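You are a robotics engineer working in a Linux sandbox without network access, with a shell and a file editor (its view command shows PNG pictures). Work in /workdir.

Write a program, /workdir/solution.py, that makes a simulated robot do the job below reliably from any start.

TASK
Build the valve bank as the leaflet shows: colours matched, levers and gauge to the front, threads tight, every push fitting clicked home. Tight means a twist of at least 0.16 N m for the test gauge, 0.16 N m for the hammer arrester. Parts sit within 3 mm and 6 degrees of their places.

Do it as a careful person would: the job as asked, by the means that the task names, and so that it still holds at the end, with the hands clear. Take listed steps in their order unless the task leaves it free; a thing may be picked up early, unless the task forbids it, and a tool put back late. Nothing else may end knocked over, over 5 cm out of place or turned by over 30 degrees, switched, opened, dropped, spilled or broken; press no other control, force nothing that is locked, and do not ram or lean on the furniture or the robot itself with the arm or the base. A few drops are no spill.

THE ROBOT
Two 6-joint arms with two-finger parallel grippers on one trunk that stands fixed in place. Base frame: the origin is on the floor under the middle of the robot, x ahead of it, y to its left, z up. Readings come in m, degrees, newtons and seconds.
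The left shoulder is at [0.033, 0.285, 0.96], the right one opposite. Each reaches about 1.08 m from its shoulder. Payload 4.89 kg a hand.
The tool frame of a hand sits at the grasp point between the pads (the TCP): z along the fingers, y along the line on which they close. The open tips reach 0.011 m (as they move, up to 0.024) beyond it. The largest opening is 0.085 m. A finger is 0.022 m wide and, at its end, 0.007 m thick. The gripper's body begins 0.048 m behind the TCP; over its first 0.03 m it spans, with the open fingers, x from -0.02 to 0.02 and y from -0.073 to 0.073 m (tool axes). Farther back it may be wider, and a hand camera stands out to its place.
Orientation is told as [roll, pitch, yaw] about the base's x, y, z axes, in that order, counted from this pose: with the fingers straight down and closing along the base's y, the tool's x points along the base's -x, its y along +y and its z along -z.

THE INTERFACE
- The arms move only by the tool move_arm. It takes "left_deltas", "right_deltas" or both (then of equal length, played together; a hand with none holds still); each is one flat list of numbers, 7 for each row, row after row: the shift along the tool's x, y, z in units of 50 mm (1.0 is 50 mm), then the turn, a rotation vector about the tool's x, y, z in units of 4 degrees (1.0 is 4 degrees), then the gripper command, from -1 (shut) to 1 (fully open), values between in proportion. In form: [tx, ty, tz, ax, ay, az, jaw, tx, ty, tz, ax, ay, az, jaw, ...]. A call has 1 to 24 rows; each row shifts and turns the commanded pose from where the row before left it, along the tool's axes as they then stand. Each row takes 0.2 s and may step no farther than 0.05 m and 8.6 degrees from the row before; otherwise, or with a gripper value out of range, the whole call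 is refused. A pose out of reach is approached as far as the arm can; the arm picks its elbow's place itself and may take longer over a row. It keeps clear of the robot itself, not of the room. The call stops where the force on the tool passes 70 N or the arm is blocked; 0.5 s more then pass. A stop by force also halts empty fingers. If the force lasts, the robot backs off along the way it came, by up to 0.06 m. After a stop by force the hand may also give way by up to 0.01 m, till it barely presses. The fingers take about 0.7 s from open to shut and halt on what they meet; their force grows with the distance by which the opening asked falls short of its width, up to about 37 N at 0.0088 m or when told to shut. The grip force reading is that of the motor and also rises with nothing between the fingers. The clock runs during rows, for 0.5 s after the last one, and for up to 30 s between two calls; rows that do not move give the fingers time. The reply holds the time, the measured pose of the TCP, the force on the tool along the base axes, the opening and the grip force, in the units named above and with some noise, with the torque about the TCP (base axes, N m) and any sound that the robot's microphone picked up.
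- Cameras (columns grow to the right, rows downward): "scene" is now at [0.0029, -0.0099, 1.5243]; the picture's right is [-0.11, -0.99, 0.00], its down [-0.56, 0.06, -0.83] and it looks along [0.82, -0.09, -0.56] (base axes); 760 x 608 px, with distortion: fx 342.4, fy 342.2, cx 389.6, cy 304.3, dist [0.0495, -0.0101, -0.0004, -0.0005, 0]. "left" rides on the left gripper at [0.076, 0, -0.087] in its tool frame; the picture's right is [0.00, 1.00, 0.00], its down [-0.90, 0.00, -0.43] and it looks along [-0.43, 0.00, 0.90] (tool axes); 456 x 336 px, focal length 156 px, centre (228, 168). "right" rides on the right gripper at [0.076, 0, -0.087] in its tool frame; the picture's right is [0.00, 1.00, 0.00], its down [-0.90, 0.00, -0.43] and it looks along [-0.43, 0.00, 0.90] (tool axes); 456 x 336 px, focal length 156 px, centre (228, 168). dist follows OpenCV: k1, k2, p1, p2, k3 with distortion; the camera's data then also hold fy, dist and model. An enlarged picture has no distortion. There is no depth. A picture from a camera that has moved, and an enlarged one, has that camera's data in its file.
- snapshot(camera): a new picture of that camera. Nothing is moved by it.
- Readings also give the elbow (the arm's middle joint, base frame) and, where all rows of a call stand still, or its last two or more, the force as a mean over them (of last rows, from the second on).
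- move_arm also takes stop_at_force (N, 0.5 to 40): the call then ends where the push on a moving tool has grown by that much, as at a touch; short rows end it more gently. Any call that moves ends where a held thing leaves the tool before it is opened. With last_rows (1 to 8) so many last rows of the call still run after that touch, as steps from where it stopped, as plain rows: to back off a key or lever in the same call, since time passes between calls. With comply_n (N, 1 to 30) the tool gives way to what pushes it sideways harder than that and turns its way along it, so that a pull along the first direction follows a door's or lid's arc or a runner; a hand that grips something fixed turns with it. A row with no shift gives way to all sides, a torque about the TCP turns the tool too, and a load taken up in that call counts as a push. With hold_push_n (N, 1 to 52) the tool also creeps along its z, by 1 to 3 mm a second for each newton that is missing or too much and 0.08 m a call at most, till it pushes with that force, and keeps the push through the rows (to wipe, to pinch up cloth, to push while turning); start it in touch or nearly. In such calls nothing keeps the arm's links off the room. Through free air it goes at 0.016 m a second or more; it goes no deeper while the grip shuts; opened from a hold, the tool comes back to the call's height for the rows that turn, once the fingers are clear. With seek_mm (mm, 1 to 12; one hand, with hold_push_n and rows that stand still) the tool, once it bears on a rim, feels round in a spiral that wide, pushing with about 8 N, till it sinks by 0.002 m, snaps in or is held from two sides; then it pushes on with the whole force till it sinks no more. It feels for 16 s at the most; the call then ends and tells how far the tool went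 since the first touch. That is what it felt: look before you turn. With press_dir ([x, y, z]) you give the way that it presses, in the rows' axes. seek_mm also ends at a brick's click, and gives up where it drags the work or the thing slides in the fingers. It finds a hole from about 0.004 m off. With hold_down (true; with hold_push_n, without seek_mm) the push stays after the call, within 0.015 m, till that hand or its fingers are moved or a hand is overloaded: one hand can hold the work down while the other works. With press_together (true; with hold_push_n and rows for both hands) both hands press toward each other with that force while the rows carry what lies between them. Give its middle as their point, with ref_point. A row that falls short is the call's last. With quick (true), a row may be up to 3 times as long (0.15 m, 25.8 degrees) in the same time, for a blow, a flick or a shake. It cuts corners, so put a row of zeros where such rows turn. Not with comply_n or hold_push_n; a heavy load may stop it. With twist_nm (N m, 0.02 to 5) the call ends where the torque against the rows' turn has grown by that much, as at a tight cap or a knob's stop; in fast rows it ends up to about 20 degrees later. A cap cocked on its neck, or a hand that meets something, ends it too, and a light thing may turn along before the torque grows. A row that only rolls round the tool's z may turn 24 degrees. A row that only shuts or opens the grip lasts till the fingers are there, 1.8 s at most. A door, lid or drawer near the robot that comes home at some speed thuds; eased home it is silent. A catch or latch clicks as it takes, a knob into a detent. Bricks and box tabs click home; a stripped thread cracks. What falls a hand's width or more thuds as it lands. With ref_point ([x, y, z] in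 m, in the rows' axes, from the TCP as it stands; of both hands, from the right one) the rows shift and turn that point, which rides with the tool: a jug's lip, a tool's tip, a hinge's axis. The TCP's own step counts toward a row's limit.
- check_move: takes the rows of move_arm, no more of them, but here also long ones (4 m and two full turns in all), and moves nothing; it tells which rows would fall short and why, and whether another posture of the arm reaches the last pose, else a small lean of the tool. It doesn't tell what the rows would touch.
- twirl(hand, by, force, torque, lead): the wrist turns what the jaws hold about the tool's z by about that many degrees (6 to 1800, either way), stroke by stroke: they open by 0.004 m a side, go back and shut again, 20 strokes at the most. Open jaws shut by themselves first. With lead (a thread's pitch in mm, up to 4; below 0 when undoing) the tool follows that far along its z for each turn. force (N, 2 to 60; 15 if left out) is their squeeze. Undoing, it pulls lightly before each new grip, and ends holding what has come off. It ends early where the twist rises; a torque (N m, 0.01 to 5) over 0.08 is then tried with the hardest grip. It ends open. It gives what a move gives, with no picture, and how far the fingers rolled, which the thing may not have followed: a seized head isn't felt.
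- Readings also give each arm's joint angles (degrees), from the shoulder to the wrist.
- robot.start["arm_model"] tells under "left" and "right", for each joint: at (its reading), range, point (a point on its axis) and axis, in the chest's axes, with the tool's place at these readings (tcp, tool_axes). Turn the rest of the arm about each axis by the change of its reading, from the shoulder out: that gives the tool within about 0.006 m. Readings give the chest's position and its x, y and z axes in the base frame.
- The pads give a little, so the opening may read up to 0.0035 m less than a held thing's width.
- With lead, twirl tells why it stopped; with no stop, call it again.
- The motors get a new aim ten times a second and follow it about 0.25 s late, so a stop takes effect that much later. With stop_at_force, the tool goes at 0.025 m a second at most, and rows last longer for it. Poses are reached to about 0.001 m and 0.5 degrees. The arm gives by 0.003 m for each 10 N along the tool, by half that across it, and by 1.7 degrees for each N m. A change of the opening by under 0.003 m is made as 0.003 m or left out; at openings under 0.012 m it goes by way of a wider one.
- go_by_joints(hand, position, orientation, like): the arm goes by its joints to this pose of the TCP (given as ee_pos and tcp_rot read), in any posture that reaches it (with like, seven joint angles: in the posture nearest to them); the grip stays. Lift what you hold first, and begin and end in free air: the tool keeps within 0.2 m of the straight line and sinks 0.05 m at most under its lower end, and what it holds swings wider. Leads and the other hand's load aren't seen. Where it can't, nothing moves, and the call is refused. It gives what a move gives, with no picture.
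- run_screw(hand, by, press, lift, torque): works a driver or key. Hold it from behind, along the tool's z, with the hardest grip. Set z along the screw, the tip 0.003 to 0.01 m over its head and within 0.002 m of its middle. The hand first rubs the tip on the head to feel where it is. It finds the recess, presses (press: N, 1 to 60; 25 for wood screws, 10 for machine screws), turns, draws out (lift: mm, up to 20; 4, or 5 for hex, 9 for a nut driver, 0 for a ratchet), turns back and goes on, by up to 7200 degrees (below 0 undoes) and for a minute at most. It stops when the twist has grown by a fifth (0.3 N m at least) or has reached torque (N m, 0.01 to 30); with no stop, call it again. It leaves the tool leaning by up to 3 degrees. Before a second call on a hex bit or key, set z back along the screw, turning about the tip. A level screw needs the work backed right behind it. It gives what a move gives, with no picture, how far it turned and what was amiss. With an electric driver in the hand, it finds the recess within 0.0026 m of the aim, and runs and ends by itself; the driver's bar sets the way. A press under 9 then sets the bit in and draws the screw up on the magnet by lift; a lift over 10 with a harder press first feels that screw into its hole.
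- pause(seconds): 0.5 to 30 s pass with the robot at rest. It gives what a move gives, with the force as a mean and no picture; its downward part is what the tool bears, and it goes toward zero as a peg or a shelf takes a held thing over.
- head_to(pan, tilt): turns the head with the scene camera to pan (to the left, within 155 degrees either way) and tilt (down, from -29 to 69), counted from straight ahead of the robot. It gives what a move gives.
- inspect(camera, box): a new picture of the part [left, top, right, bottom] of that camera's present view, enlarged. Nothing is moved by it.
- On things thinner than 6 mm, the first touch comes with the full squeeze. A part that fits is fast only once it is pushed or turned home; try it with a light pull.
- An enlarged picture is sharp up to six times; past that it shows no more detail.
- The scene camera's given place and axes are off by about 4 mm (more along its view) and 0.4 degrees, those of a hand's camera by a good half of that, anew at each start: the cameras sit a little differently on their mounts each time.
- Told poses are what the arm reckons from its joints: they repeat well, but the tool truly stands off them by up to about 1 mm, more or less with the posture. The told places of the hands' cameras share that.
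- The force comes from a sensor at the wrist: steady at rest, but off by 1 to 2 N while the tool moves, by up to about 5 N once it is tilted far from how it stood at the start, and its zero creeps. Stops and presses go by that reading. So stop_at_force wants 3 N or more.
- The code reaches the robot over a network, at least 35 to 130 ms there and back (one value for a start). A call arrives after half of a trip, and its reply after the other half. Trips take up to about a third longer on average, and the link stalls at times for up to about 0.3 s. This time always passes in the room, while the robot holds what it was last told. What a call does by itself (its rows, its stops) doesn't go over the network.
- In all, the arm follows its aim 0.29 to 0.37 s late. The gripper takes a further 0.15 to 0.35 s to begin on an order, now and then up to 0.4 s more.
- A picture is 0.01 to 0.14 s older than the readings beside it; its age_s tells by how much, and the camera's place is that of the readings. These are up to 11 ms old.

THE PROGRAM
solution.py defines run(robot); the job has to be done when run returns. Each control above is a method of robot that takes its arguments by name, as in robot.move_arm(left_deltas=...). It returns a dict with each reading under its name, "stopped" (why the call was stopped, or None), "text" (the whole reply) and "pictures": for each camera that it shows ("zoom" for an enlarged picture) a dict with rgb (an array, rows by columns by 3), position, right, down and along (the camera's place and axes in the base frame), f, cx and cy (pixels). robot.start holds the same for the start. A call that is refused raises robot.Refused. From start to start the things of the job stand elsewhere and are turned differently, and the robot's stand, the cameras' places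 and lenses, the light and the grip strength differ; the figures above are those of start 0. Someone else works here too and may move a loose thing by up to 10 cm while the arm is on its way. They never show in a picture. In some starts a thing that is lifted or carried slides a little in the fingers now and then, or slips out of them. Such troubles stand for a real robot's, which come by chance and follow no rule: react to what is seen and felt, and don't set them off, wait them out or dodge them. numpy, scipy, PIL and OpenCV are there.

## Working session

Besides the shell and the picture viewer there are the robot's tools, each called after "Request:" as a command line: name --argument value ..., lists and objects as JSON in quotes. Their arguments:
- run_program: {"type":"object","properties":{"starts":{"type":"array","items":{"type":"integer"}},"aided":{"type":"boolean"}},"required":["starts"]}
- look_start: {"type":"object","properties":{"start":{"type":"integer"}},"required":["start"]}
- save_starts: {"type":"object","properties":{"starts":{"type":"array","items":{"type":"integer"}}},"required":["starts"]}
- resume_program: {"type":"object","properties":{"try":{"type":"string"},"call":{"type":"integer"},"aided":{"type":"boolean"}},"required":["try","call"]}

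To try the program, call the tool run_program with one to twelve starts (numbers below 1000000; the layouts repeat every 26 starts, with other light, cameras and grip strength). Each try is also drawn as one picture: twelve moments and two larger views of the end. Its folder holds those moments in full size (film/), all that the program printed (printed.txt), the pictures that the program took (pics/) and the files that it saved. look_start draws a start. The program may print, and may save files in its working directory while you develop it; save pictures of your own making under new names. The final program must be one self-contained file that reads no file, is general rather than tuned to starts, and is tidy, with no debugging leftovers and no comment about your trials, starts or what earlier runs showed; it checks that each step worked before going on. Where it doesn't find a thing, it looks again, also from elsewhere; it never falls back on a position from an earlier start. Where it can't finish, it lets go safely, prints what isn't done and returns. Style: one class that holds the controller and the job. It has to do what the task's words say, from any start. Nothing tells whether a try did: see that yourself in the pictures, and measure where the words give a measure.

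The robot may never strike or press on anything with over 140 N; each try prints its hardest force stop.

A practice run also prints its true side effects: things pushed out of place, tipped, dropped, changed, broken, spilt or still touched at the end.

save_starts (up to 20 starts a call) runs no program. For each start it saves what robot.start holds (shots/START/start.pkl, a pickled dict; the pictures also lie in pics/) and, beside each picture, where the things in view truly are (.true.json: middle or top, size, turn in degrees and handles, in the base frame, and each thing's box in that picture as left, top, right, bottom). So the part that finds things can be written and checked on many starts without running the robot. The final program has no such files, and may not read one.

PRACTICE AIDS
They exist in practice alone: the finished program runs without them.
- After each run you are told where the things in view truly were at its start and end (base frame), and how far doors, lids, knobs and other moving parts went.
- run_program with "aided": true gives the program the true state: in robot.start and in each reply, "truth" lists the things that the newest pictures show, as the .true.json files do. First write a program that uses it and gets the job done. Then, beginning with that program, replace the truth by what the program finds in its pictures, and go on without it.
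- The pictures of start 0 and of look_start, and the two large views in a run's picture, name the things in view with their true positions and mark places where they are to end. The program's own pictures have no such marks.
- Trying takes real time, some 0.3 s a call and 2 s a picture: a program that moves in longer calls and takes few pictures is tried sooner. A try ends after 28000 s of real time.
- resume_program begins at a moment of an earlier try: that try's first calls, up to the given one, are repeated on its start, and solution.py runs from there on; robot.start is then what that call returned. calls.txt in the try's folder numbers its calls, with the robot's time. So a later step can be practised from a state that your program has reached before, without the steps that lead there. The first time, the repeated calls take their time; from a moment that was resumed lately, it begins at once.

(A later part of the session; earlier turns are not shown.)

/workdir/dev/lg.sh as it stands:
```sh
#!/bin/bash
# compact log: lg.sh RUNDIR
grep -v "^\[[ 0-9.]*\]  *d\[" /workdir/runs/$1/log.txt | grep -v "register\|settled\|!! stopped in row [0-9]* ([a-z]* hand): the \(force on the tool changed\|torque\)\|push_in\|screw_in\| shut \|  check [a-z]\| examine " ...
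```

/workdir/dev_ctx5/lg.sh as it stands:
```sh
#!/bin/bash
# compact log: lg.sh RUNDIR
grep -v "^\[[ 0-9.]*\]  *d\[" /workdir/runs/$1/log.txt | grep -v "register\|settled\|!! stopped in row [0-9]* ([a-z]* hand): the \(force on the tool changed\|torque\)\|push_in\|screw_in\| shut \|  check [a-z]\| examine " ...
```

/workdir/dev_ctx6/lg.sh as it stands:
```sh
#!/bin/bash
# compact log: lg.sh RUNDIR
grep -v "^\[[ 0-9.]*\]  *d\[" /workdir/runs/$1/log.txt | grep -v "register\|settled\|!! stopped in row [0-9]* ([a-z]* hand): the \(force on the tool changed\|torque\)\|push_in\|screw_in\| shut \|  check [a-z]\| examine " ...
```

Request:
run_program --starts '[120,121,122,123,124,125,126,127,128,129,135,145]'

```text
start 120: the program ran to its end; ended at 1273 s after 705 calls; force stops 0; side effects: none; picture: runs/030_start120/film.png
truly, at the start (base frame, m): collet cover middle [0.711, 0.103, 0.747], turned -100.0 degrees; collet cover middle [0.685, -0.433, 0.747], turned 110.0 degrees; collet cover middle [0.721, -0.067, 0.747], turned 1.0 degrees; collet cover middle [0.934, 0.006, 0.747], turned -163.0 degrees; red handled valve middle [0.841, 0.305, 0.782], turned -81.0 degrees; red line tube middle [0.762, 0.394, 0.791], turned -81.0 degrees; end stop middle [1.097, -0.326, 0.753], turned 158.0 degrees; blue handled valve middle [0.654, 0.271, 0.755], turned -161.0 degrees; blue line tube middle [0.9, 0.416, 0.791], turned -81.0 degrees; end stop middle [0.686, -0.128, 0.753], turned -161.0 degrees; green handled valve middle [0.908, 0.352, 0.766], turned 76.0 degrees; green line tube middle [0.693, 0.384, 0.791], turned -81.0 degrees; end stop middle [0.716, -0.377, 0.753], turned -140.0 degrees; yellow handled valve middle [0.772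, 0.295, 0.782], turned -81.0 degrees; yellow line tube middle [0.831, 0.405, 0.791], turned -81.0 degrees; end stop middle [1.035, -0.48, 0.753], turned -156.0 degrees
truly, at the end (base frame, m): collet cover middle [0.821, 0.02, 0.857], turned -124.0 degrees; collet cover middle [0.821, -0.039, 0.857], turned 154.0 degrees; collet cover middle [0.821, 0.079, 0.857], turned -3.0 degrees; collet cover middle [0.821, -0.1, 0.857], turned -164.0 degrees; red handled valve middle [0.815, 0.08, 0.822], turned -90.0 degrees; red line tube middle [0.821, 0.079, 0.87], turned -111.0 degrees; end stop middle [0.821, -0.04, 0.903], turned 160.0 degrees; blue handled valve middle [0.815, 0.02, 0.822], turned -89.0 degrees; blue line tube middle [0.821, 0.02, 0.87], turned -102.0 degrees; end stop middle [0.821, 0.079, 0.903], turned -143.0 degrees; green handled valve middle [0.815, -0.04, 0.822], turned -90.0 degrees; green line tube middle [0.82, -0.04, 0.87], turned -114.0 degrees; end stop middle [0.82, -0.1, 0.903], turned -123.0 degrees; yellow handled valve middle [0.815, -0.1, 0.822], turned -90.0 degrees; yellow line tube middle [0.82, -0.1, 0.87], turned -119.0 degrees; end stop middle [0.821, 0.021, 0.903], turned -137.0 degrees
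Trying again, as the stop landed on the rim of its seat.
The valve bank is built.
calls 705 clock 1272.7 real 1781

start 121: the program ran to its end; ended at 1188 s after 675 calls; force stops 0; side effects: none; picture: runs/030_start121/film.png
truly, at the start (base frame, m): collet cover middle [0.67, -0.043, 0.747], turned -43.0 degrees; collet cover middle [0.753, -0.494, 0.747], turned 148.0 degrees; collet cover middle [0.762, -0.565, 0.747], turned 72.0 degrees; collet cover middle [0.839, -0.351, 0.747], turned -153.0 degrees; red handled valve middle [0.844, 0.251, 0.782], turned -98.0 degrees; red line tube middle [0.793, 0.359, 0.791], turned -98.0 degrees; end stop middle [0.711, -0.213, 0.753], turned -45.0 degrees; blue handled valve middle [0.705, 0.27, 0.782], turned -98.0 degrees; blue line tube middle [0.932, 0.34, 0.791], turned -98.0 degrees; end stop middle [0.738, -0.349, 0.753], turned -22.0 degrees; green handled valve middle [0.913, 0.242, 0.782], turned -98.0 degrees; green line tube middle [0.724, 0.368, 0.791], turned -98.0 degrees; end stop middle [0.705, -0.267, 0.753], turned -8.0 degrees; yellow handled valve middle [0.774, 0.261, 0.782], turned -98.0 degrees; yellow line tube middle [0.862, 0.35, 0.791], turned -98.0 degrees; end stop middle [0.68, -0.514, 0.753], turned 89.0 degrees
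truly, at the end (base frame, m): collet cover middle [0.82, 0.031, 0.857], turned 180.0 degrees; collet cover middle [0.82, -0.15, 0.857], turned -153.0 degrees; collet cover middle [0.821, -0.03, 0.857], turned 149.0 degrees; collet cover middle [0.82, -0.09, 0.857], turned -119.0 degrees; red handled valve middle [0.815, 0.03, 0.822], turned -90.0 degrees; red line tube middle [0.82, 0.03, 0.87], turned -122.0 degrees; end stop middle [0.82, -0.09, 0.903], turned -36.0 degrees; blue handled valve middle [0.815, -0.03, 0.822], turned -90.0 degrees; blue line tube middle [0.821, -0.03, 0.87], turned -115.0 degrees; end stop middle [0.82, 0.03, 0.903], turned 1.0 degrees; green handled valve middle [0.815, -0.09, 0.822], turned -89.0 degrees; green line tube middle [0.82, -0.09, 0.87], turned -134.0 degrees; end stop middle [0.82, -0.15, 0.903], turned 1.0 degrees; yellow handled valve middle [0.815, -0.15, 0.822], turned -90.0 degrees; yellow line tube middle [0.82, -0.15, 0.87], turned -138.0 degrees; end stop middle [0.821, -0.029, 0.903], turned 120.0 degrees
Trying again, as the cover slipped out of the fingers.
Trying again, as the cover is no longer where it was.
The valve bank is built.
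calls 675 clock 1188.2 real 1707

start 122: the program ran to its end; ended at 1235 s after 659 calls; force stops 0; side effects: none; picture: runs/030_start122/film.png
truly, at the start (base frame, m): collet cover middle [0.639, -0.451, 0.747], turned 111.0 degrees; collet cover middle [0.898, -0.237, 0.747], turned -153.0 degrees; collet cover middle [0.988, -0.038, 0.747], turned 22.0 degrees; collet cover middle [0.683, -0.224, 0.747], turned -175.0 degrees; red handled valve middle [0.871, 0.287, 0.782], turned -104.0 degrees; red line tube middle [0.833, 0.4, 0.791], turned -104.0 degrees; end stop middle [0.931, -0.473, 0.753], turned -50.0 degrees; blue handled valve middle [0.735, 0.322, 0.782], turned -104.0 degrees; blue line tube middle [0.969, 0.365, 0.791], turned -104.0 degrees; end stop middle [0.677, -0.115, 0.753], turned 100.0 degrees; green handled valve middle [0.939, 0.27, 0.782], turned -104.0 degrees; green line tube middle [0.765, 0.417, 0.791], turned -104.0 degrees; end stop middle [0.762, -0.531, 0.753], turned 133.0 degrees; yellow handled valve middle [0.803, 0.304, 0.782], turned -104.0 degrees; yellow line tube middle [0.901, 0.383, 0.791], turned -104.0 degrees; end stop middle [0.749, -0.447, 0.753], turned 177.0 degrees
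truly, at the end (base frame, m): collet cover middle [0.819, -0.1, 0.857], turned 149.0 degrees; collet cover middle [0.82, 0.019, 0.857], turned -101.0 degrees; collet cover middle [0.82, -0.04, 0.857], turned 15.0 degrees; collet cover middle [0.82, 0.08, 0.857], turned -166.0 degrees; red handled valve middle [0.815, 0.08, 0.822], turned -90.0 degrees; red line tube middle [0.82, 0.08, 0.87], turned -123.0 degrees; end stop middle [0.82, 0.08, 0.903], turned -4.0 degrees; blue handled valve middle [0.815, 0.02, 0.822], turned -90.0 degrees; blue line tube middle [0.82, 0.02, 0.87], turned -118.0 degrees; end stop middle [0.82, 0.02, 0.903], turned 122.0 degrees; green handled valve middle [0.815, -0.04, 0.822], turned -90.0 degrees; green line tube middle [0.819, -0.04, 0.87], turned -138.0 degrees; end stop middle [0.82, -0.1, 0.903], turned 175.0 degrees; yellow handled valve middle [0.815, -0.1, 0.822], turned -90.0 degrees; yellow line tube middle [0.82, -0.1, 0.87], turned -140.0 degrees; end stop middle [0.819, -0.04, 0.903], turned -102.0 degrees
Trying again, as the cover is no longer where it was.
Trying again, as the arrester slipped out of the fingers.
Trying again, as the cover landed on the rim of its seat.
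The valve bank is built.
calls 659 clock 1234.9 real 1672

start 123: the program ran to its end; ended at 1736 s after 852 calls; force stops 0; side effects: none; picture: runs/030_start123/film.png
truly, at the start (base frame, m): collet cover middle [0.722, 0.003, 0.747], turned -141.0 degrees; collet cover middle [0.717, -0.153, 0.747], turned -85.0 degrees; collet cover middle [0.67, -0.535, 0.747], turned 168.0 degrees; collet cover middle [1.004, -0.224, 0.747], turned 135.0 degrees; red handled valve middle [0.829, 0.304, 0.782], turned -98.0 degrees; red line tube middle [0.779, 0.412, 0.791], turned -98.0 degrees; end stop middle [0.727, -0.084, 0.753], turned 173.0 degrees; blue handled valve middle [0.631, 0.357, 0.752], turned 60.0 degrees; blue line tube middle [0.918, 0.393, 0.791], turned -98.0 degrees; end stop middle [0.735, -0.355, 0.753], turned 25.0 degrees; green handled valve middle [0.899, 0.294, 0.782], turned -98.0 degrees; green line tube middle [0.709, 0.421, 0.791], turned -98.0 degrees; end stop middle [0.659, -0.16, 0.753], turned -160.0 degrees; yellow handled valve middle [0.76, 0.314, 0.782], turned -98.0 degrees; yellow line tube middle [0.848, 0.402, 0.791], turned -98.0 degrees; end stop middle [0.793, -0.387, 0.753], turned -128.0 degrees
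truly, at the end (base frame, m): collet cover middle [0.722, 0.003, 0.747], turned -141.0 degrees; collet cover middle [0.717, -0.153, 0.747], turned -85.0 degrees; collet cover middle [0.67, -0.535, 0.747], turned 168.0 degrees; collet cover middle [1.004, -0.224, 0.747], turned 135.0 degrees; red handled valve middle [0.814, 0.079, 0.822], turned -90.0 degrees; red line tube middle [0.818, 0.077, 0.87], turned -130.0 degrees; end stop middle [0.727, -0.084, 0.753], turned 173.0 degrees; blue handled valve middle [0.814, 0.02, 0.822], turned -90.0 degrees; blue line tube middle [0.818, 0.02, 0.87], turned -127.0 degrees; end stop middle [0.735, -0.355, 0.753], turned 25.0 degrees; green handled valve middle [0.814, -0.04, 0.822], turned -90.0 degrees; green line tube middle [0.817, -0.04, 0.87], turned -129.0 degrees; end stop middle [0.659, -0.16, 0.753], turned -160.0 degrees; yellow handled valve middle [0.814, -0.1, 0.822], turned -90.0 degrees; yellow line tube middle [0.818, -0.099, 0.87], turned -138.0 degrees; end stop middle [0.793, -0.387, 0.753], turned -128.0 degrees
Trying again, as the arrester slipped out of the fingers.
Trying again, as the red tube is not on its seat.
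Trying again, as the blue tube slipped out of the fingers.
Trying again, as the red tube was not found.
Trying again, as the red tube was not found.
Giving up, as the red tube was not found.
Not done: red tube, cover, cover, cover, cover, stop, stop, stop, stop.
calls 852 clock 1735.7 real 2144

start 124: the program ran to its end; ended at 1211 s after 664 calls; force stops 0; side effects: none; picture: runs/030_start124/film.png
truly, at the start (base frame, m): collet cover middle [0.792, -0.299, 0.747], turned 54.0 degrees; collet cover middle [0.709, -0.205, 0.747], turned 176.0 degrees; collet cover middle [0.709, -0.023, 0.747], turned -48.0 degrees; collet cover middle [0.89, -0.18, 0.747], turned 27.0 degrees; red handled valve middle [0.904, 0.322, 0.782], turned -79.0 degrees; red line tube middle [0.822, 0.408, 0.791], turned -79.0 degrees; end stop middle [0.656, -0.099, 0.753], turned -47.0 degrees; blue handled valve middle [0.709, 0.266, 0.752], turned -150.0 degrees; blue line tube middle [0.959, 0.434, 0.791], turned -79.0 degrees; end stop middle [0.65, -0.033, 0.753], turned 138.0 degrees; green handled valve middle [0.973, 0.335, 0.782], turned -79.0 degrees; green line tube middle [0.753, 0.395, 0.791], turned -79.0 degrees; end stop middle [0.848, -0.506, 0.753], turned -1.0 degrees; yellow handled valve middle [0.835, 0.309, 0.782], turned -79.0 degrees; yellow line tube middle [0.891, 0.421, 0.791], turned -79.0 degrees; end stop middle [0.655, -0.159, 0.753], turned -168.0 degrees
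truly, at the end (base frame, m): collet cover middle [0.819, -0.04, 0.857], turned 82.0 degrees; collet cover middle [0.82, 0.02, 0.857], turned -153.0 degrees; collet cover middle [0.82, 0.08, 0.857], turned -60.0 degrees; collet cover middle [0.819, -0.1, 0.857], turned 20.0 degrees; red handled valve middle [0.815, 0.08, 0.822], turned -90.0 degrees; red line tube middle [0.82, 0.08, 0.87], turned -96.0 degrees; end stop middle [0.819, -0.1, 0.903], turned -50.0 degrees; blue handled valve middle [0.815, 0.02, 0.822], turned -90.0 degrees; blue line tube middle [0.82, 0.02, 0.87], turned -111.0 degrees; end stop middle [0.82, -0.04, 0.903], turned 126.0 degrees; green handled valve middle [0.815, -0.04, 0.822], turned -90.0 degrees; green line tube middle [0.82, -0.04, 0.87], turned -125.0 degrees; end stop middle [0.82, 0.08, 0.903], turned 38.0 degrees; yellow handled valve middle [0.815, -0.1, 0.822], turned -90.0 degrees; yellow line tube middle [0.82, -0.1, 0.87], turned -111.0 degrees; end stop middle [0.82, 0.02, 0.903], turned -149.0 degrees
Trying again, as the stop is no longer where it was.
The valve bank is built.
calls 664 clock 1211.0 real 1707

start 125: the program ran to its end; ended at 1377 s after 771 calls; force stops 0; side effects: none; picture: runs/030_start125/film.png
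truly, at the start (base frame, m): collet cover middle [0.936, -0.369, 0.747], turned -33.0 degrees; collet cover middle [0.857, -0.507, 0.747], turned -42.0 degrees; collet cover middle [0.648, -0.337, 0.747], turned 156.0 degrees; collet cover middle [0.921, -0.218, 0.747], turned -30.0 degrees; red handled valve middle [0.84, 0.313, 0.782], turned -99.0 degrees; red line tube middle [0.791, 0.422, 0.791], turned -99.0 degrees; end stop middle [0.746, -0.369, 0.753], turned -64.0 degrees; blue handled valve middle [0.644, 0.368, 0.752], turned 145.0 degrees; blue line tube middle [0.93, 0.401, 0.791], turned -99.0 degrees; end stop middle [0.711, -0.123, 0.753], turned -6.0 degrees; green handled valve middle [0.909, 0.303, 0.782], turned -99.0 degrees; green line tube middle [0.722, 0.432, 0.791], turned -99.0 degrees; end stop middle [1.001, -0.363, 0.753], turned 138.0 degrees; yellow handled valve middle [0.771, 0.324, 0.782], turned -99.0 degrees; yellow line tube middle [0.86, 0.411, 0.791], turned -99.0 degrees; end stop middle [0.702, -0.261, 0.753], turned 74.0 degrees
truly, at the end (base frame, m): collet cover middle [0.821, 0.019, 0.857], turned 13.0 degrees; collet cover middle [0.821, 0.08, 0.857], turned 12.0 degrees; collet cover middle [0.821, -0.04, 0.857], turned -161.0 degrees; collet cover middle [0.821, -0.1, 0.857], turned 1.0 degrees; red handled valve middle [0.815, 0.08, 0.822], turned -90.0 degrees; red line tube middle [0.82, 0.08, 0.87], turned -120.0 degrees; end stop middle [0.82, 0.08, 0.903], turned -30.0 degrees; blue handled valve middle [0.815, 0.019, 0.822], turned -90.0 degrees; blue line tube middle [0.82, 0.018, 0.87], turned -125.0 degrees; end stop middle [0.82, -0.04, 0.903], turned 1.0 degrees; green handled valve middle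 [0.815, -0.04, 0.822], turned -90.0 degrees; green line tube middle [0.82, -0.04, 0.87], turned -134.0 degrees; end stop middle [0.82, -0.1, 0.903], turned 155.0 degrees; yellow handled valve middle [0.815, -0.1, 0.822], turned -90.0 degrees; yellow line tube middle [0.82, -0.1, 0.87], turned -138.0 degrees; end stop middle [0.82, 0.017, 0.903], turned -13.0 degrees
Trying again, as the green valve slipped out of the fingers.
Trying again, as the yellow valve slipped out of the fingers.
Trying again, as the blue tube slipped out of the fingers.
Trying again, as the blue tube slipped out of the fingers.
Trying again, as the cover landed on the rim of its seat.
Trying again, as the stop landed on the rim of its seat.
The valve bank is built.
calls 771 clock 1376.9 real 1942

start 126: the program ran to its end; ended at 1299 s after 728 calls; force stops 0; side effects: none; picture: runs/030_start126/film.png
truly, at the start (base frame, m): collet cover middle [0.698, -0.257, 0.747], turned 121.0 degrees; collet cover middle [0.9, -0.046, 0.747], turned -114.0 degrees; collet cover middle [0.704, 0.117, 0.747], turned -44.0 degrees; collet cover middle [0.825, -0.244, 0.747], turned -38.0 degrees; red handled valve middle [0.877, 0.416, 0.766], turned 164.0 degrees; red line tube middle [0.809, 0.487, 0.791], turned -70.0 degrees; end stop middle [0.731, -0.165, 0.753], turned 92.0 degrees; blue handled valve middle [0.743, 0.372, 0.766], turned 5.0 degrees; blue line tube middle [0.941, 0.535, 0.791], turned -70.0 degrees; end stop middle [0.788, -0.442, 0.753], turned 176.0 degrees; green handled valve middle [0.97, 0.439, 0.782], turned -70.0 degrees; green line tube middle [0.744, 0.463, 0.791], turned -70.0 degrees; end stop middle [0.698, -0.046, 0.753],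 turned 127.0 degrees; yellow handled valve middle [0.839, 0.391, 0.782], turned -70.0 degrees; yellow line tube middle [0.875, 0.511, 0.791], turned -70.0 degrees; end stop middle [0.715, -0.401, 0.753], turned 96.0 degrees
truly, at the end (base frame, m): collet cover middle [0.82, 0.179, 0.857], turned 135.0 degrees; collet cover middle [0.82, 0.06, 0.857], turned -127.0 degrees; collet cover middle [0.82, 0.119, 0.857], turned -66.0 degrees; collet cover middle [0.821, 0.0, 0.857], turned -9.0 degrees; red handled valve middle [0.815, 0.18, 0.822], turned -90.0 degrees; red line tube middle [0.82, 0.18, 0.87], turned -103.0 degrees; end stop middle [0.82, 0.0, 0.903], turned 104.0 degrees; blue handled valve middle [0.815, 0.12, 0.822], turned -90.0 degrees; blue line tube middle [0.82, 0.12, 0.87], turned -106.0 degrees; end stop middle [0.82, 0.18, 0.903], turned -137.0 degrees; green handled valve middle [0.815, 0.06, 0.822], turned -90.0 degrees; green line tube middle [0.82, 0.06, 0.87], turned -93.0 degrees; end stop middle [0.82, 0.12, 0.903], turned 142.0 degrees; yellow handled valve middle [0.815, 0.0, 0.822], turned -90.0 degrees; yellow line tube middle [0.82, 0.0, 0.87], turned -96.0 degrees; end stop middle [0.82, 0.06, 0.903], turned 134.0 degrees
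The valve bank is built.
calls 728 clock 1299.2 real 1848

start 127: the program ran to its end; ended at 2025 s after 1035 calls; force stops 0; side effects: mf stop0 on the floor; picture: runs/030_start127/film.png
truly, at the start (base frame, m): collet cover middle [0.895, -0.157, 0.747], turned -180.0 degrees; collet cover middle [0.849, -0.539, 0.747], turned 51.0 degrees; collet cover middle [0.748, -0.497, 0.747], turned -145.0 degrees; collet cover middle [0.896, -0.013, 0.747], turned -143.0 degrees; red handled valve middle [0.848, 0.28, 0.767], turned -102.0 degrees; red line tube middle [0.813, 0.365, 0.791], turned -103.0 degrees; end stop middle [0.698, -0.151, 0.753], turned -129.0 degrees; blue handled valve middle [0.748, 0.304, 0.766], turned 21.0 degrees; blue line tube middle [0.949, 0.332, 0.791], turned -103.0 degrees; end stop middle [0.832, -0.588, 0.753], turned -102.0 degrees; green handled valve middle [0.921, 0.236, 0.782], turned -103.0 degrees; green line tube middle [0.745, 0.381, 0.791], turned -103.0 degrees; end stop middle [0.685, -0.263, 0.753], turned 83.0 degrees; yellow handled valve middle [0.785, 0.269, 0.782], turned -103.0 degrees; yellow line tube middle [0.881, 0.348, 0.791], turned -103.0 degrees; end stop middle [0.754, -0.55, 0.753], turned 33.0 degrees
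truly, at the end (base frame, m): collet cover middle [0.82, -0.149, 0.857], turned -62.0 degrees; collet cover middle [0.82, 0.029, 0.857], turned 152.0 degrees; collet cover middle [0.82, -0.09, 0.857], turned -63.0 degrees; collet cover middle [0.819, -0.03, 0.857], turned -99.0 degrees; red handled valve middle [0.815, 0.03, 0.822], turned -90.0 degrees; red line tube middle [0.82, 0.03, 0.87], turned -128.0 degrees; end stop middle [-0.478, -0.573, 0.013], turned -139.0 degrees; blue handled valve middle [0.815, -0.03, 0.822], turned -90.0 degrees; blue line tube middle [0.82, -0.03, 0.87], turned -124.0 degrees; end stop middle [0.821, -0.089, 0.903], turned -61.0 degrees; green handled valve middle [0.815, -0.09, 0.822], turned -90.0 degrees; green line tube middle [0.821, -0.09, 0.87], turned -136.0 degrees; end stop middle [0.82, 0.03, 0.903], turned 95.0 degrees; yellow handled valve middle [0.815, -0.15, 0.822], turned -90.0 degrees; yellow line tube middle [0.82, -0.15, 0.87], turned -135.0 degrees; end stop middle [0.82, -0.15, 0.903], turned 64.0 degrees
Trying again, as the arrester is no longer where it was.
Trying again, as the arrester slipped out of the fingers.
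Trying again, as the cover landed on the rim of its seat.
Trying again, as the stop slipped out of the fingers.
Trying again, as the stop is no longer where it was.
Trying again, as the stop is no longer where it was.
Giving up, as the stop could not be fitted.
Not done: stop.
calls 1035 clock 2025.3 real 2548

start 128: the program ran to its end; ended at 876 s after 495 calls; force stops 0; side effects: none; picture: runs/030_start128/film.png
truly, at the start (base frame, m): collet cover middle [0.673, -0.372, 0.747], turned 179.0 degrees; collet cover middle [0.782, -0.377, 0.747], turned -96.0 degrees; collet cover middle [0.955, -0.019, 0.747], turned 100.0 degrees; collet cover middle [0.888, -0.069, 0.747], turned 3.0 degrees; red handled valve middle [0.848, 0.299, 0.782], turned -101.0 degrees; red line tube middle [0.803, 0.409, 0.791], turned -101.0 degrees; end stop middle [0.766, -0.472, 0.753], turned 134.0 degrees; blue handled valve middle [0.657, 0.322, 0.759], turned -154.0 degrees; blue line tube middle [0.941, 0.383, 0.791], turned -101.0 degrees; end stop middle [0.719, -0.126, 0.753], turned -75.0 degrees; green handled valve middle [0.917, 0.286, 0.782], turned -101.0 degrees; green line tube middle [0.734, 0.422, 0.791], turned -101.0 degrees; end stop middle [0.703, -0.299, 0.753], turned 145.0 degrees; yellow handled valve middle [0.779, 0.312, 0.782], turned -101.0 degrees; yellow line tube middle [0.872, 0.396, 0.791], turned -101.0 degrees; end stop middle [1.021, -0.223, 0.753], turned 76.0 degrees
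truly, at the end (base frame, m): collet cover middle [0.82, 0.081, 0.857], turned -133.0 degrees; collet cover middle [0.782, -0.377, 0.747], turned -96.0 degrees; collet cover middle [0.82, 0.02, 0.857], turned 156.0 degrees; collet cover middle [0.888, -0.069, 0.747], turned 3.0 degrees; red handled valve middle [0.815, 0.08, 0.822], turned -90.0 degrees; red line tube middle [0.82, 0.08, 0.87], turned -121.0 degrees; end stop middle [0.766, -0.472, 0.753], turned 134.0 degrees; blue handled valve middle [0.815, 0.02, 0.822], turned -90.0 degrees; blue line tube middle [0.82, 0.02, 0.87], turned -127.0 degrees; end stop middle [0.719, -0.126, 0.753], turned -75.0 degrees; green handled valve middle [0.815, -0.04, 0.822], turned -89.0 degrees; green line tube middle [0.82, -0.04, 0.87], turned -137.0 degrees; end stop middle [0.703, -0.299, 0.753], turned 145.0 degrees; yellow handled valve middle [0.815, -0.1, 0.822], turned -90.0 degrees; yellow line tube middle [0.82, -0.1, 0.87], turned -134.0 degrees; end stop middle [1.021, -0.223, 0.753], turned 76.0 degrees
Trying again, as the right hand has no clear way.
Trying again, as the right hand has no clear way.
Giving up, as the cover could not be fitted.
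Not done: cover, cover, stop, stop, stop, stop.
calls 495 clock 875.5 real 1325

start 129: the program ran to its end; ended at 1204 s after 654 calls; force stops 0; side effects: none; picture: runs/030_start129/film.png
truly, at the start (base frame, m): collet cover middle [0.936, -0.231, 0.747], turned 165.0 degrees; collet cover middle [0.707, -0.101, 0.747], turned 10.0 degrees; collet cover middle [0.735, -0.189, 0.747], turned 50.0 degrees; collet cover middle [0.741, 0.005, 0.747], turned -84.0 degrees; red handled valve middle [0.908, 0.333, 0.782], turned -71.0 degrees; red line tube middle [0.814, 0.406, 0.791], turned -71.0 degrees; end stop middle [0.852, -0.404, 0.753], turned -41.0 degrees; blue handled valve middle [0.766, 0.32, 0.766], turned 93.0 degrees; blue line tube middle [0.946, 0.452, 0.791], turned -71.0 degrees; end stop middle [0.744, -0.485, 0.753], turned -2.0 degrees; green handled valve middle [0.974, 0.356, 0.782], turned -71.0 degrees; green line tube middle [0.748, 0.383, 0.791], turned -71.0 degrees; end stop middle [0.939, -0.137, 0.753], turned 106.0 degrees; yellow handled valve middle [0.842, 0.31, 0.782], turned -71.0 degrees; yellow line tube middle [0.88, 0.429, 0.791], turned -71.0 degrees; end stop middle [0.717, -0.432, 0.753], turned -162.0 degrees
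truly, at the end (base frame, m): collet cover middle [0.871, -0.1, 0.857], turned -164.0 degrees; collet cover middle [0.87, 0.019, 0.857], turned 1.0 degrees; collet cover middle [0.87, -0.04, 0.857], turned 91.0 degrees; collet cover middle [0.871, 0.08, 0.857], turned -89.0 degrees; red handled valve middle [0.865, 0.08, 0.822], turned -90.0 degrees; red line tube middle [0.87, 0.08, 0.87], turned -92.0 degrees; end stop middle [0.87, 0.02, 0.903], turned -23.0 degrees; blue handled valve middle [0.865, 0.02, 0.822], turned -90.0 degrees; blue line tube middle [0.87, 0.02, 0.87], turned -90.0 degrees; end stop middle [0.87, -0.1, 0.903], turned 31.0 degrees; green handled valve middle [0.865, -0.04, 0.822], turned -89.0 degrees; green line tube middle [0.87, -0.04, 0.87], turned -102.0 degrees; end stop middle [0.87, -0.04, 0.903], turned 54.0 degrees; yellow handled valve middle [0.865, -0.1, 0.822], turned -90.0 degrees; yellow line tube middle [0.87, -0.1, 0.87], turned -104.0 degrees; end stop middle [0.87, 0.08, 0.903], turned -116.0 degrees
Trying again, as the cover is no longer where it was.
The valve bank is built.
calls 654 clock 1204.4 real 1698

start 135: the program ran to its end; ended at 1400 s after 745 calls; force stops 0; side effects: none; picture: runs/030_start135/film.png
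truly, at the start (base frame, m): collet cover middle [0.718, -0.315, 0.747], turned 50.0 degrees; collet cover middle [0.727, 0.088, 0.747], turned -103.0 degrees; collet cover middle [0.91, -0.306, 0.747], turned 83.0 degrees; collet cover middle [0.666, -0.134, 0.747], turned -40.0 degrees; red handled valve middle [0.846, 0.359, 0.782], turned -102.0 degrees; red line tube middle [0.803, 0.47, 0.791], turned -102.0 degrees; end stop middle [0.896, -0.094, 0.753], turned -163.0 degrees; blue handled valve middle [0.664, 0.404, 0.755], turned 175.0 degrees; blue line tube middle [0.941, 0.441, 0.791], turned -102.0 degrees; end stop middle [0.747, -0.384, 0.753], turned 160.0 degrees; green handled valve middle [0.915, 0.345, 0.782], turned -102.0 degrees; green line tube middle [0.735, 0.484, 0.791], turned -102.0 degrees; end stop middle [0.68, -0.208, 0.753], turned -67.0 degrees; yellow handled valve middle [0.778, 0.373, 0.782], turned -102.0 degrees; yellow line tube middle [0.872, 0.456, 0.791], turned -102.0 degrees; end stop middle [0.73, -0.26, 0.753], turned 108.0 degrees
truly, at the end (base frame, m): collet cover middle [0.821, -0.05, 0.857], turned 91.0 degrees; collet cover middle [0.821, 0.07, 0.857], turned -118.0 degrees; collet cover middle [0.821, 0.131, 0.857], turned 124.0 degrees; collet cover middle [0.82, 0.011, 0.857], turned -9.0 degrees; red handled valve middle [0.815, 0.13, 0.822], turned -90.0 degrees; red line tube middle [0.82, 0.13, 0.87], turned -129.0 degrees; end stop middle [0.821, 0.01, 0.903], turned 157.0 degrees; blue handled valve middle [0.815, 0.07, 0.822], turned -89.0 degrees; blue line tube middle [0.821, 0.07, 0.87], turned -128.0 degrees; end stop middle [0.821, 0.131, 0.903], turned -158.0 degrees; green handled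 valve middle [0.815, 0.01, 0.822], turned -90.0 degrees; green line tube middle [0.821, 0.01, 0.87], turned -141.0 degrees; end stop middle [0.821, 0.07, 0.903], turned -49.0 degrees; yellow handled valve middle [0.815, -0.05, 0.822], turned -90.0 degrees; yellow line tube middle [0.82, -0.05, 0.87], turned -150.0 degrees; end stop middle [0.821, -0.05, 0.903], turned 115.0 degrees
Trying again, as the cover is no longer where it was.
The valve bank is built.
calls 745 clock 1399.9 real 1885

start 145: the program ran to its end; ended at 1302 s after 713 calls; force stops 0; side effects: none; picture: runs/030_start145/film.png
truly, at the start (base frame, m): collet cover middle [0.719, -0.155, 0.747], turned -70.0 degrees; collet cover middle [1.06, -0.084, 0.747], turned -141.0 degrees; collet cover middle [0.736, -0.502, 0.747], turned -169.0 degrees; collet cover middle [0.651, -0.256, 0.747], turned 40.0 degrees; red handled valve middle [0.793, 0.349, 0.767], turned -24.0 degrees; red line tube middle [0.753, 0.446, 0.791], turned -92.0 degrees; end stop middle [0.794, -0.488, 0.753], turned 15.0 degrees; blue handled valve middle [0.656, 0.372, 0.766], turned 121.0 degrees; blue line tube middle [0.893, 0.441, 0.791], turned -92.0 degrees; end stop middle [0.708, -0.283, 0.753], turned -167.0 degrees; green handled valve middle [0.864, 0.339, 0.766], turned -51.0 degrees; green line tube middle [0.683, 0.449, 0.791], turned -92.0 degrees; end stop middle [0.734, -0.339, 0.753], turned 93.0 degrees; yellow handled valve middle [0.745, 0.346, 0.782], turned -92.0 degrees; yellow line tube middle [0.823, 0.444, 0.791], turned -92.0 degrees; end stop middle [0.97, -0.414, 0.753], turned 126.0 degrees
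truly, at the end (base frame, m): collet cover middle [0.82, 0.069, 0.857], turned -71.0 degrees; collet cover middle [0.82, -0.05, 0.857], turned -177.0 degrees; collet cover middle [0.82, 0.01, 0.857], turned -111.0 degrees; collet cover middle [0.821, 0.13, 0.857], turned 53.0 degrees; red handled valve middle [0.815, 0.13, 0.822], turned -90.0 degrees; red line tube middle [0.82, 0.13, 0.87], turned -114.0 degrees; end stop middle [0.82, 0.01, 0.903], turned 53.0 degrees; blue handled valve middle [0.815, 0.07, 0.822], turned -90.0 degrees; blue line tube middle [0.82, 0.07, 0.87], turned -111.0 degrees; end stop middle [0.82, -0.05, 0.903], turned -159.0 degrees; green handled valve middle [0.815, 0.01, 0.822], turned -90.0 degrees; green line tube middle [0.82, 0.01, 0.87], turned -124.0 degrees; end stop middle [0.82, 0.07, 0.903], turned 123.0 degrees; yellow handled valve middle [0.815, -0.05, 0.822], turned -90.0 degrees; yellow line tube middle [0.82, -0.05, 0.87], turned -138.0 degrees; end stop middle [0.82, 0.13, 0.903], turned 166.0 degrees
Trying again, as the cover is no longer where it was.
The valve bank is built.
calls 713 clock 1301.7 real 1795
```

```bash
cd /workdir/dev && R=../runs; n=$(grep -n "red tube is not on" $R/030_start123/log.txt | head -1 | cut -d: -f1); sed -n "$((n-36)),$((n+2))p" $R/030_start123/log.txt | cut -c1-190
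```

```text
[ 389  736.2]    pick <left w16 c0.0 lean0 roll7 op34> red tube@[780, 412, 791]t0 tr0.94
[ 391  740.7]      pre 0.94 d[-0.09 -0.46 -0.04] r[-0.33 -0.21  0.13]
[ 392  741.9]      settled 1 d[-0.25  0.18 -0.  ] r[ 0.27 -0.08  0.09]
[ 394  745.6]      shut 0.0156
[ 394  745.6]      took d[-0.54  0.07 -0.2 ] r[-0.14 -0.1   0.09] w 0.0156 g 44.3 F [0.23 0.07 0.82]
[ 395  747.3]  plan (0s) [<left w16 c0.0>]
[ 395  747.3]  mount <left w16 c0.0 lean0 roll-0 op34> red tube@[820, 81, 869]t0
[ 399  754.1]    register [0.2  0.86 0.07]
[ 399  754.1]    register [-0.07  0.18 -0.21]
[ 399  754.1]    held 0.67 0.79 0.78 tool axes: d[ 0.36  0.69 -1.05] r[ 0.52  5.96 -0.05] w 0.0156
[ 399  754.1]  plan (0s) [<left w16 c0.0>]
[ 399  754.1]  mount <left w16 c0.0 lean6 roll-0 op34> red tube@[820, 81, 869]t0
[ 402  757.1]    register [-0.16  0.85  0.03]
[ 402  757.1]    register [-0.    0.13 -0.17]
[ 402  757.1]    held 0.84 0.84 0.83 tool axes: d[-0.13 -0.02 -0.06] r[-0.01 -0.71 -0.01] w 0.0156
[ 403  759.3]    settled 1 d[-0.44  0.08  0.35] r[ 0.24 -0.09 -0.31]
[ 404  759.3]    !! stopped in row 6 (left hand): the force on the tool changed by as much as was asked; the commanded pose now li | heard None
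[ 404  761.2]    push d[-0.04 -0.22  5.45] r[ 0.27  0.01 -0.32] F [-0.1 -0.3 -0.7]
[ 404  761.2]    push_in left @[814.0, 80.3, 904.7] z[0.09, -0.02, -1.0] [0.0, -0.4, 1.2] 45
[ 405  762.1]        d[ 0.06 -0.32  3.75] r[ 0.24 -0.09 -0.31] F [ 0.1 -0.3 -0.7] M [0.14, 0.07, 0.01] w 0.0156
[ 406  763.0]        d[-0.24 -0.22  2.95] r[ 0.24 -0.09 -0.31] F [-0.5  0.1  2.9] M [0.11, 0.07, 0.02] w 0.0156
[ 407  764.0]        d[-0.24 -0.22  2.85] r[ 0.24 -0.09 -0.31] F [-1.2 -0.1  6.5] M [0.18, 0.07, 0.03] w 0.0156
[ 408  764.9]        d[-0.14 -0.32  2.55] r[ 0.24 -0.09 -0.31] F [-1.4  0.5 10.1] M [0.15, 0.18, 0.02] w 0.0156
[ 409  764.9]      !! None | heard snap
[ 409  765.8]        d[-1.04 -0.22  1.25] r[ 0.02 -0.13 -0.33] F [-1.6 -0.9 13.1] M [0.14, 0.19, -0.01] w 0.0156
[ 410  766.7]        d[-0.84 -0.32  1.25] r[ 0.15 -0.06 -0.32] F [-0.3  0.2  3.6] M [0.09, 0.14, -0.02] w 0.0156
[ 412  769.6]  check red tube@[820, 81, 869]t0
[ 414  769.6]    register [0.03 0.87 0.21]
[ 414  769.6]    register [ 0.05  0.08 -0.17]
[ 414  769.6]    REFIT d[-0.49  0.02  0.62] r[-0.31 -0.23  7.63]
[ 414  769.6]    check 2 0.60 d[-1.48  0.15  1.64] r[-0.29 -2.16  0.  ]
[ 417  773.6]    register [-0.09  0.9   0.24]
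[ 417  773.6]    register [ 0.14  0.03 -0.22]
[ 420  779.6]    register [0.12 1.19 0.87]
[ 420  779.6]    register [ 0.09  0.13 -0.27]
[ 420  779.6]    check 4 0.29 NONE
[ 420  779.6]    TROUBLE the red tube is not on its seat
[ 420  779.6]  fetch blue tube@[820, 21, 869]t0
[ 420  779.6]    find_missing blue tube
```

```bash
cd /workdir/dev && R=../runs; n=$(grep -n "no clear way" $R/030_start128/log.txt | head -1 | cut -d: -f1); sed -n "$((n-12)),$((n+14))p" $R/030_start128/log.txt | cut -c1-190; echo; ./lg.sh 030_start127 170 | awk '/stop slipped/{f=1} {if(!f){b[NR%8]=$0} else if(!p){for(i=NR-7;i<NR;i++)print b[i%8]; p=1; print} else if(c++<30) print}' | grep -v "find_missing\|fetch"
```

```text
[ 487  835.6]    push d[ 0.19 -0.49 -0.24] r[ 0.09  0.16 -0.1 ] F [-0.4 -0.2  1. ]
[ 487  835.6]    push_in right @[820.5, 17.4, 879.3] z[-0.0, 0.26, -0.97] [-0.4, 0.6, 0.9] 8
[ 488  836.5]        d[ 0.19 -0.49 -0.34] r[ 0.19  0.06 -0.13] F [-0.8 -0.3  3.8] M [-0.06, -0.07, -0.01] w 0.0248
[ 489  837.3]        d[ 0.19 -0.59 -0.34] r[ 0.39  0.06 -0.03] F [-1.8 -1.   9.1] M [0.0, -0.06, 0.0] w 0.0248
[ 490  838.1]        d[ 0.19 -0.49 -0.34] r[ 0.09  0.06 -0.13] F [-0.4  0.1  3. ] M [-0.07, -0.09, 0.0] w 0.0248
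[ 492  841.0]  check cover@[821, 20, 857]t0
[ 494  841.0]    register [-0.31 -0.61  0.36]
[ 494  841.0]    register [-0.3  -0.07 -0.19]
[ 494  841.0]    check 2 0.86 d[0.02 0.12 0.44] r[-0.15  0.34 -0.  ]
[ 494  841.0]  fetch cover@[821, -40, 857]t0
[ 494  841.0]    find_missing cover
[ 494  841.0]    examine [0.89, -0.069, 0.747]
[ 494  841.0]      TROUBLE the right hand has no clear way
[ 494  841.0]  fetch cover@[821, -100, 857]t0
[ 494  841.0]    find_missing cover
[ 494  841.0]    examine [0.89, -0.069, 0.747]
[ 494  841.0]      TROUBLE the right hand has no clear way
[ 494  841.0]  fetch cover@[821, -40, 857]t0
[ 494  841.0]    find_missing cover
[ 494  841.0]    examine [0.89, -0.069, 0.747]
[ 494  841.0]      TROUBLE the right hand has no clear way
[ 494  841.0]  fetch cover@[821, -100, 857]t0
[ 494  841.0]    find_missing cover
[ 494  841.0]    examine [0.89, -0.069, 0.747]
[ 494  841.0]      TROUBLE the right hand has no clear way
[ 494  841.0]  fetch cover@[821, -40, 857]t0
[ 494  841.0]    find_missing cover

[ 632 1171.9]    pick <right w25 c0.0 lean0 roll1 op43> stop@[698, -151, 754]t0 tr1.39
[ 634 1176.3]      pre 0.94 d[-0.55 -0.04 -0.18] r[ 0.04 -0.13  0.11]
[ 639 1184.0]      took d[-0.08 -0.1   0.37] r[-0.03  0.03 -0.14] w 0.0245 g 38.8 F [ 0.28 -0.14  0.5 ]
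[ 640 1185.7]  plan (0s) [<right w25 c0.3>]
[ 640 1185.7]  mount <right w25 c0.1 lean0 roll3 op43> stop@[820, -30, 903]t0
[ 641 1185.7]    !! stopped in row 13 (right hand): the held thing left the tool; the commanded pose is now the measured one | heard thud
[ 642 1189.3]    !! None | heard thud, thud, thud, thud
[ 642 1191.3]    TROUBLE the stop slipped out of the fingers
[ 649 1196.5]      found (0s of 1) [stop@[994, -58, 754]t0 tr1.15]
[ 653 1209.5]        found (1s of 1) []
[ 657 1218.2]        found (0s of 1) []
[ 661 1227.2]        found (1s of 1) []
[ 666 1244.4]        found (0s of 1) []
[ 671 1260.7]        found (1s of 1) [stop@[999, -196, 756]t124 tr0.89]
[ 675 1269.8]      found (1s of 1) [stop@[832, -587, 754]t0 tr1.34]
[ 675 1269.8]    plan (0s) [<right w25 c0.4>]
[ 675 1269.8]    pick <right w25 c0.0 lean0 roll4 op43> stop@[832, -587, 754]t0 tr1.34
[ 677 1274.2]      pre 0.97 d[ 0.16 -0.02 -0.2 ] r[ 0.03 -0.2  -0.01]
[ 680 1279.4]      took d[-0.05 -0.44  0.77] r[ 0.03 -0.04  0.09] w 0.0245 g 38.4 F [-0.49  0.22 -0.2 ]
[ 681 1281.1]  plan (0s) [<right w25 c0.3>]
[ 681 1281.1]  mount <right w25 c0.0 lean0 roll-1 op43> stop@[820, -90, 903]t0
[ 685 1290.1]    held 0.77 0.91 0.90 tool axes: d[-0.17  0.77  0.21] r[ 0.76 -5.34  0.03] w 0.0245
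[ 685 1290.1]  plan (0s) [<right w25 c0.5>]
[ 685 1290.1]  mount <right w25 c0.1 lean5 roll-1 op43> stop@[820, -90, 903]t0
[ 688 1293.4]    held 0.88 0.90 0.88 tool axes: d[-0.24 -0.02  0.35] r[-0.75  2.1  -0.05] w 0.0245
[ 692 1300.3]    push d[-0.15  0.26  1.98] r[-0.02 -0.14  0.  ] F [ 0.3 -0.3  0.5]
[ 697 1304.2]      !! None | heard snap
[ 702 1308.6]    check 2 0.95 d[ 0.72  0.32 -0.01] r[-0.43  1.47 -0.01]
[ 706 1318.4]      found (0s of 1) [stop@[754, -549, 754]t0 tr1.31]
[ 706 1318.4]    plan (0s) [<right w25 c0.4>]
[ 706 1318.4]    pick <right w25 c0.0 lean0 roll-5 op43> stop@[754, -549, 754]t0 tr1.31
[ 708 1322.7]      pre 0.96 d[-0.08 -0.24 -0.13] r[ 0.04 -0.12  0.02]
[ 712 1329.3]      took d[ 0.06 -0.55 -0.23] r[-0.12  0.02  0.07] w 0.0248 g 38.7 F [-0.06  0.29  0.1 ]
[ 713 1331.0]  plan (0s) [<right w25 c0.3>]
```

```bash
cd /workdir/dev && python3 - <<'E'
import cv2,numpy as np
a=cv2.imread('../runs/030_start123/dbg/0420_check.jpg'); b=cv2.imread('../runs/030_start123/dbg/0414_check.jpg')
cv2.imwrite('/workdir/pics/m.png',np.vstack([a[:,:912],a[:,912:],b]))
E
cat p3_see.py
```

```text
# ---------------------------------------------------------------- pictures and edges

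def joined(pictures):
    """One picture out of enlargements that were taken from the same place."""
    f = pictures[0]["f"]
    scales = [f / p["f"] for p in pictures]
    corners = np.array([[-p["cx"] * s, -p["cy"] * s] for p, s in zip(pictures, scales)])
    low = corners.min(0)
    size = (corners.max(0) - low + pictures[0]["rgb"].shape[1::-1]).astype(int)
    rgb = np.full((size[1], size[0], 3), np.median(pictures[0]["rgb"], axis=(0, 1)), np.uint8)
    for p, s, corner in zip(pictures, scales, corners):
        warp = np.column_stack([s * np.eye(2), corner - low + (s - 1) / 2])
        cv2.warpAffine(p["rgb"], warp, tuple(size), rgb, cv2.INTER_LINEAR, cv2.BORDER_TRANSPARENT)
    return {**pictures[0], "rgb": rgb, "cx": -low[0], "cy": -low[1]}


def told_pose(picture):
    axes = Rotation.from_matrix(np.column_stack([picture[key] for key in ("right", "down", "along")]))
    return frame(picture["position"], axes.as_matrix())


def make_view(picture, camera):
    """A picture made ready for measuring. The camera holds its mount's correction and the table's grey."""
    tone = np.log(cv2.GaussianBlur(picture["rgb"].astype(np.float32), (0, 0), 0.8) + 10)
    if camera.grey is None:
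        camera.grey = np.median(tone, axis=(0, 1))
    return Record(camera=camera, told=told_pose(picture), f=picture["f"], tone=tone,
                  centre=np.array([picture["cx"], picture["cy"]]) - 0.5, size=np.array(tone.shape[1::-1]),
                  blind=np.zeros(tone.shape[:2], np.uint8), paints={})


def eye_of(view):
    return view.told @ view.camera.mount


def project(view, points):
    local = carry(inverse(eye_of(view)), points)
    return view.centre + view.f * local[..., :2] / np.maximum(local[..., 2:], 0.01)


def tones_at(view, points):
    """The tones of a view at those of some points that it shows."""
    spots = project(view, points).round().astype(int)
    u, v = spots[((spots >= 0) & (spots < view.size)).all(1)].T
    return view.tone[v, u][view.blind[v, u] == 0]


def on_level(view, pixel, height):
    """Where the ray through a pixel meets a level plane."""
    eye = eye_of(view)
    ray = eye[:3, :3] @ [*((pixel - view.centre) / view.f), 1]
    return eye[:3, 3] + ray * (np.asarray(height)[..., None] - eye[2, 3]) / min(ray[2], -0.05)


def shade(mask, view, solids, pose, margin=1):
    """Fill in a mask where placed solids show."""
    eye = eye_of(view)
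    for s in solids:
        corners = carry(pose, s.corners)
        corners = corners[(corners - eye[:3, 3]) @ eye[:3, 2] > 0.02]
        if len(corners) > 2:
            hull = cv2.convexHull(np.clip(project(view, corners), -8000, 8000).round().astype(np.int32))
            cv2.fillConvexPoly(mask, hull, 1)
            cv2.polylines(mask, [hull], True, 1, 2 * margin + 1)


def nearest_edges(view, spots, normals, reach):
    """For each spot the offset (pixels) along its normal to the likeliest edge, and that edge's contrast."""
    steps = np.arange(-np.ceil(reach) - 1, np.ceil(reach) + 1.01, 0.5)
    profile = 0
    for aside in (-1.5, 0, 1.5):
        grid = (spots + aside * normals[:, ::-1] * [-1, 1])[:, None] + steps[:, None] * normals[:, None]
        profile = profile + cv2.remap(view.tone, grid.astype(np.float32), None, cv2.INTER_LINEAR,
                                      borderMode=cv2.BORDER_REPLICATE) / 3
    profile = np.exp(profile / 2)
    change = 2 * (profile[:, 2:] - profile[:, :-2]) / np.exp(view.camera.grey / 2)
    light = change.mean(2, keepdims=True)
    contrast = np.sqrt(light[..., 0] ** 2 + 2 * ((change - light) ** 2).sum(2))
    before, here, after = contrast[:, :-2], contrast[:, 1:-1], contrast[:, 2:]
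    peaks, steps = np.where((here >= after) & (here > before), here, 0), steps[2:-2]
    best = np.arange(len(spots)), (np.sqrt(peaks) * np.exp(-(steps / reach) ** 2)).argmax(1)
    bend = np.minimum(before - 2 * here + after, -1e-9)[best]
    return steps[best[1]] + np.clip(0.25 * (before - after)[best] / bend, -0.5, 0.5), peaks[best]


def edge_terms(body, pose, view, reach, blockers=()):
    """How a placed shape's outline misses the edges of a view, looking as far as reach (m) from it."""
    eye = eye_of(view)
    spacing = max(1.5 * MM, body.half.max() / 50)
    points, edge = outline(body, carry(inverse(pose), eye[:3, 3]), spacing)
    points, tangents = carry(pose, points), unit(body.b - body.a)[edge] @ pose[:3, :3].T
    depth, spots = (points - eye[:3, 3]) @ eye[:3, 2], project(view, points)
    seen = (depth > 0.03) & ((spots > 3) & (spots < view.size - 4)).all(1)
    seen[seen] = view.blind[tuple(spots[seen, ::-1].round().astype(int).T)] == 0
    for thing in blockers:
        inward = inverse(thing.pose)
        seen[seen] = ~hides(thing.body, carry(inward, points[seen]), carry(inward, eye[:3, 3]))
    if seen.sum() < 8:
        return None
    points, tangents, depth, spots = points[seen], tangents[seen], depth[seen], spots[seen]
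    along = project(view, points + tangents * 1e-4) - spots
    normals = unit(along[:, ::-1] * [-1, 1])
    scale = view.f / depth
    pixels = max(1.6, reach * np.median(scale))
    miss, contrast = nearest_edges(view, spots, normals, pixels)
    length = np.minimum(np.linalg.norm(along, axis=1) / 1e-4 / scale, 1)
    slope = np.column_stack([normals, -((spots - view.centre) / view.f * normals).sum(1)]) * scale[:, None]
    support = np.clip((contrast - 0.012) / 0.04, 0, 1) * np.maximum(0, 1 - (miss / pixels) ** 2) ** 2
    return Record(points=points, slope=slope @ eye[:3, :3].T, miss=miss, support=support, length=length,
                  weight=support * length / 3, share=seen.mean())


def moved(pose, step, pivot):
    return frame(pivot) @ nudge(step) @ frame(-pivot) @ pose


def fit(body, pose, views, play, reaches=(3, 2, 1.3, 0.8, 0.6), blockers=()):
    """Move a shape till its outline lies on the views' edges. Play is how far it may be expected to move:
    mm along and degrees about the base's axes. Gives the pose and the share of the outline that is confirmed."""
    stiffness = 1 / np.square(np.multiply(play, [MM] * 3 + [np.radians(1)] * 3))
    total, confirmed = np.zeros(6), 0.0
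    for reach in reaches:
        pivot = carry(pose, body.middle)
        terms = [t for t in (edge_terms(body, pose, v, reach * MM, blockers) for v in views) if t]
        if not terms:
            return pose, 0.0
        rows = np.vstack([np.hstack([t.slope, np.cross(t.points - pivot, t.slope)]) for t in terms])
        weight, miss, length = (np.concatenate([getattr(t, k) for t in terms]) for k in ("weight", "miss", "length"))
        step = np.linalg.solve(rows.T * weight @ rows + np.diag(stiffness), rows.T @ (weight * miss) - stiffness * total)
        pose, total, confirmed = moved(pose, step, pivot), total + step, 3 * weight.sum() / length.sum()
    return pose, confirmed


def register(view, things, blockers):
    """Shift a view's camera till the outlines of some things lie on its edges. Gives that shift as a pose."""
    total = np.zeros(3)
    for reach in (2.5, 1.6, 1, 0.7, 0.6):
        terms = [edge_terms(t.body, t.pose, view, reach * MM, [b for b in things + blockers if b is not t]) for t in things]
        normal = np.eye(3) / MM ** 2 + sum(t.slope.T * t.weight @ t.slope for t in terms if t)
        step = np.linalg.solve(normal, -total / MM ** 2 - sum(t.slope.T @ (t.weight * t.miss) for t in terms if t))
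        view.told, total = frame(step) @ view.told, total + step
    return frame(total)


def calibrate(body, pose, views, reaches=(7, 5, 4, 3, 2, 1.5, 1, 0.8, 0.8)):
    """Fit a shape that stands on the table together with the mounts of the cameras that see it."""
    cameras = list({id(v.camera): v.camera for v in views}.values())
    plays = [[50, 50, 0.01, 0.002, 0.002, 5]] + [c.play for c in cameras]
    stiffness = 1 / np.square(np.multiply(plays, [MM] * 3 + [np.radians(1)] * 3)).ravel()
    for reach in reaches:
        total = np.concatenate([np.zeros(6)] + [[*c.mount[:3, 3], *np.radians(rotation_between(np.eye(4), c.mount))]
                                                for c in cameras])
        normal, pull, confirmed = np.diag(stiffness), -stiffness * total, []
        for view in views:
            t, eye = edge_terms(body, pose, view, reach * MM), eye_of(view)
            if t:
                rows, first = np.zeros((len(t.miss), len(total))), 6 + 6 * [c is view.camera for c in cameras].index(True)
                rows[:, :6] = np.hstack([t.slope, np.cross(t.points - pose[:3, 3], t.slope)])
                rows[:, first:first + 6] = -np.hstack([t.slope @ eye[:3, :3],
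                                                       np.cross(t.points - eye[:3, 3], t.slope) @ eye[:3, :3]])
                normal, pull = normal + rows.T * t.weight @ rows, pull + rows.T @ (t.weight * t.miss)
                confirmed.append(t.support.mean())
        steps = np.linalg.solve(normal, pull).reshape(-1, 6)
        pose = moved(pose, steps[0], pose[:3, 3])
        for camera, step in zip(cameras, steps[1:]):
            camera.mount = camera.mount @ nudge(step)
    return pose, confirmed
```

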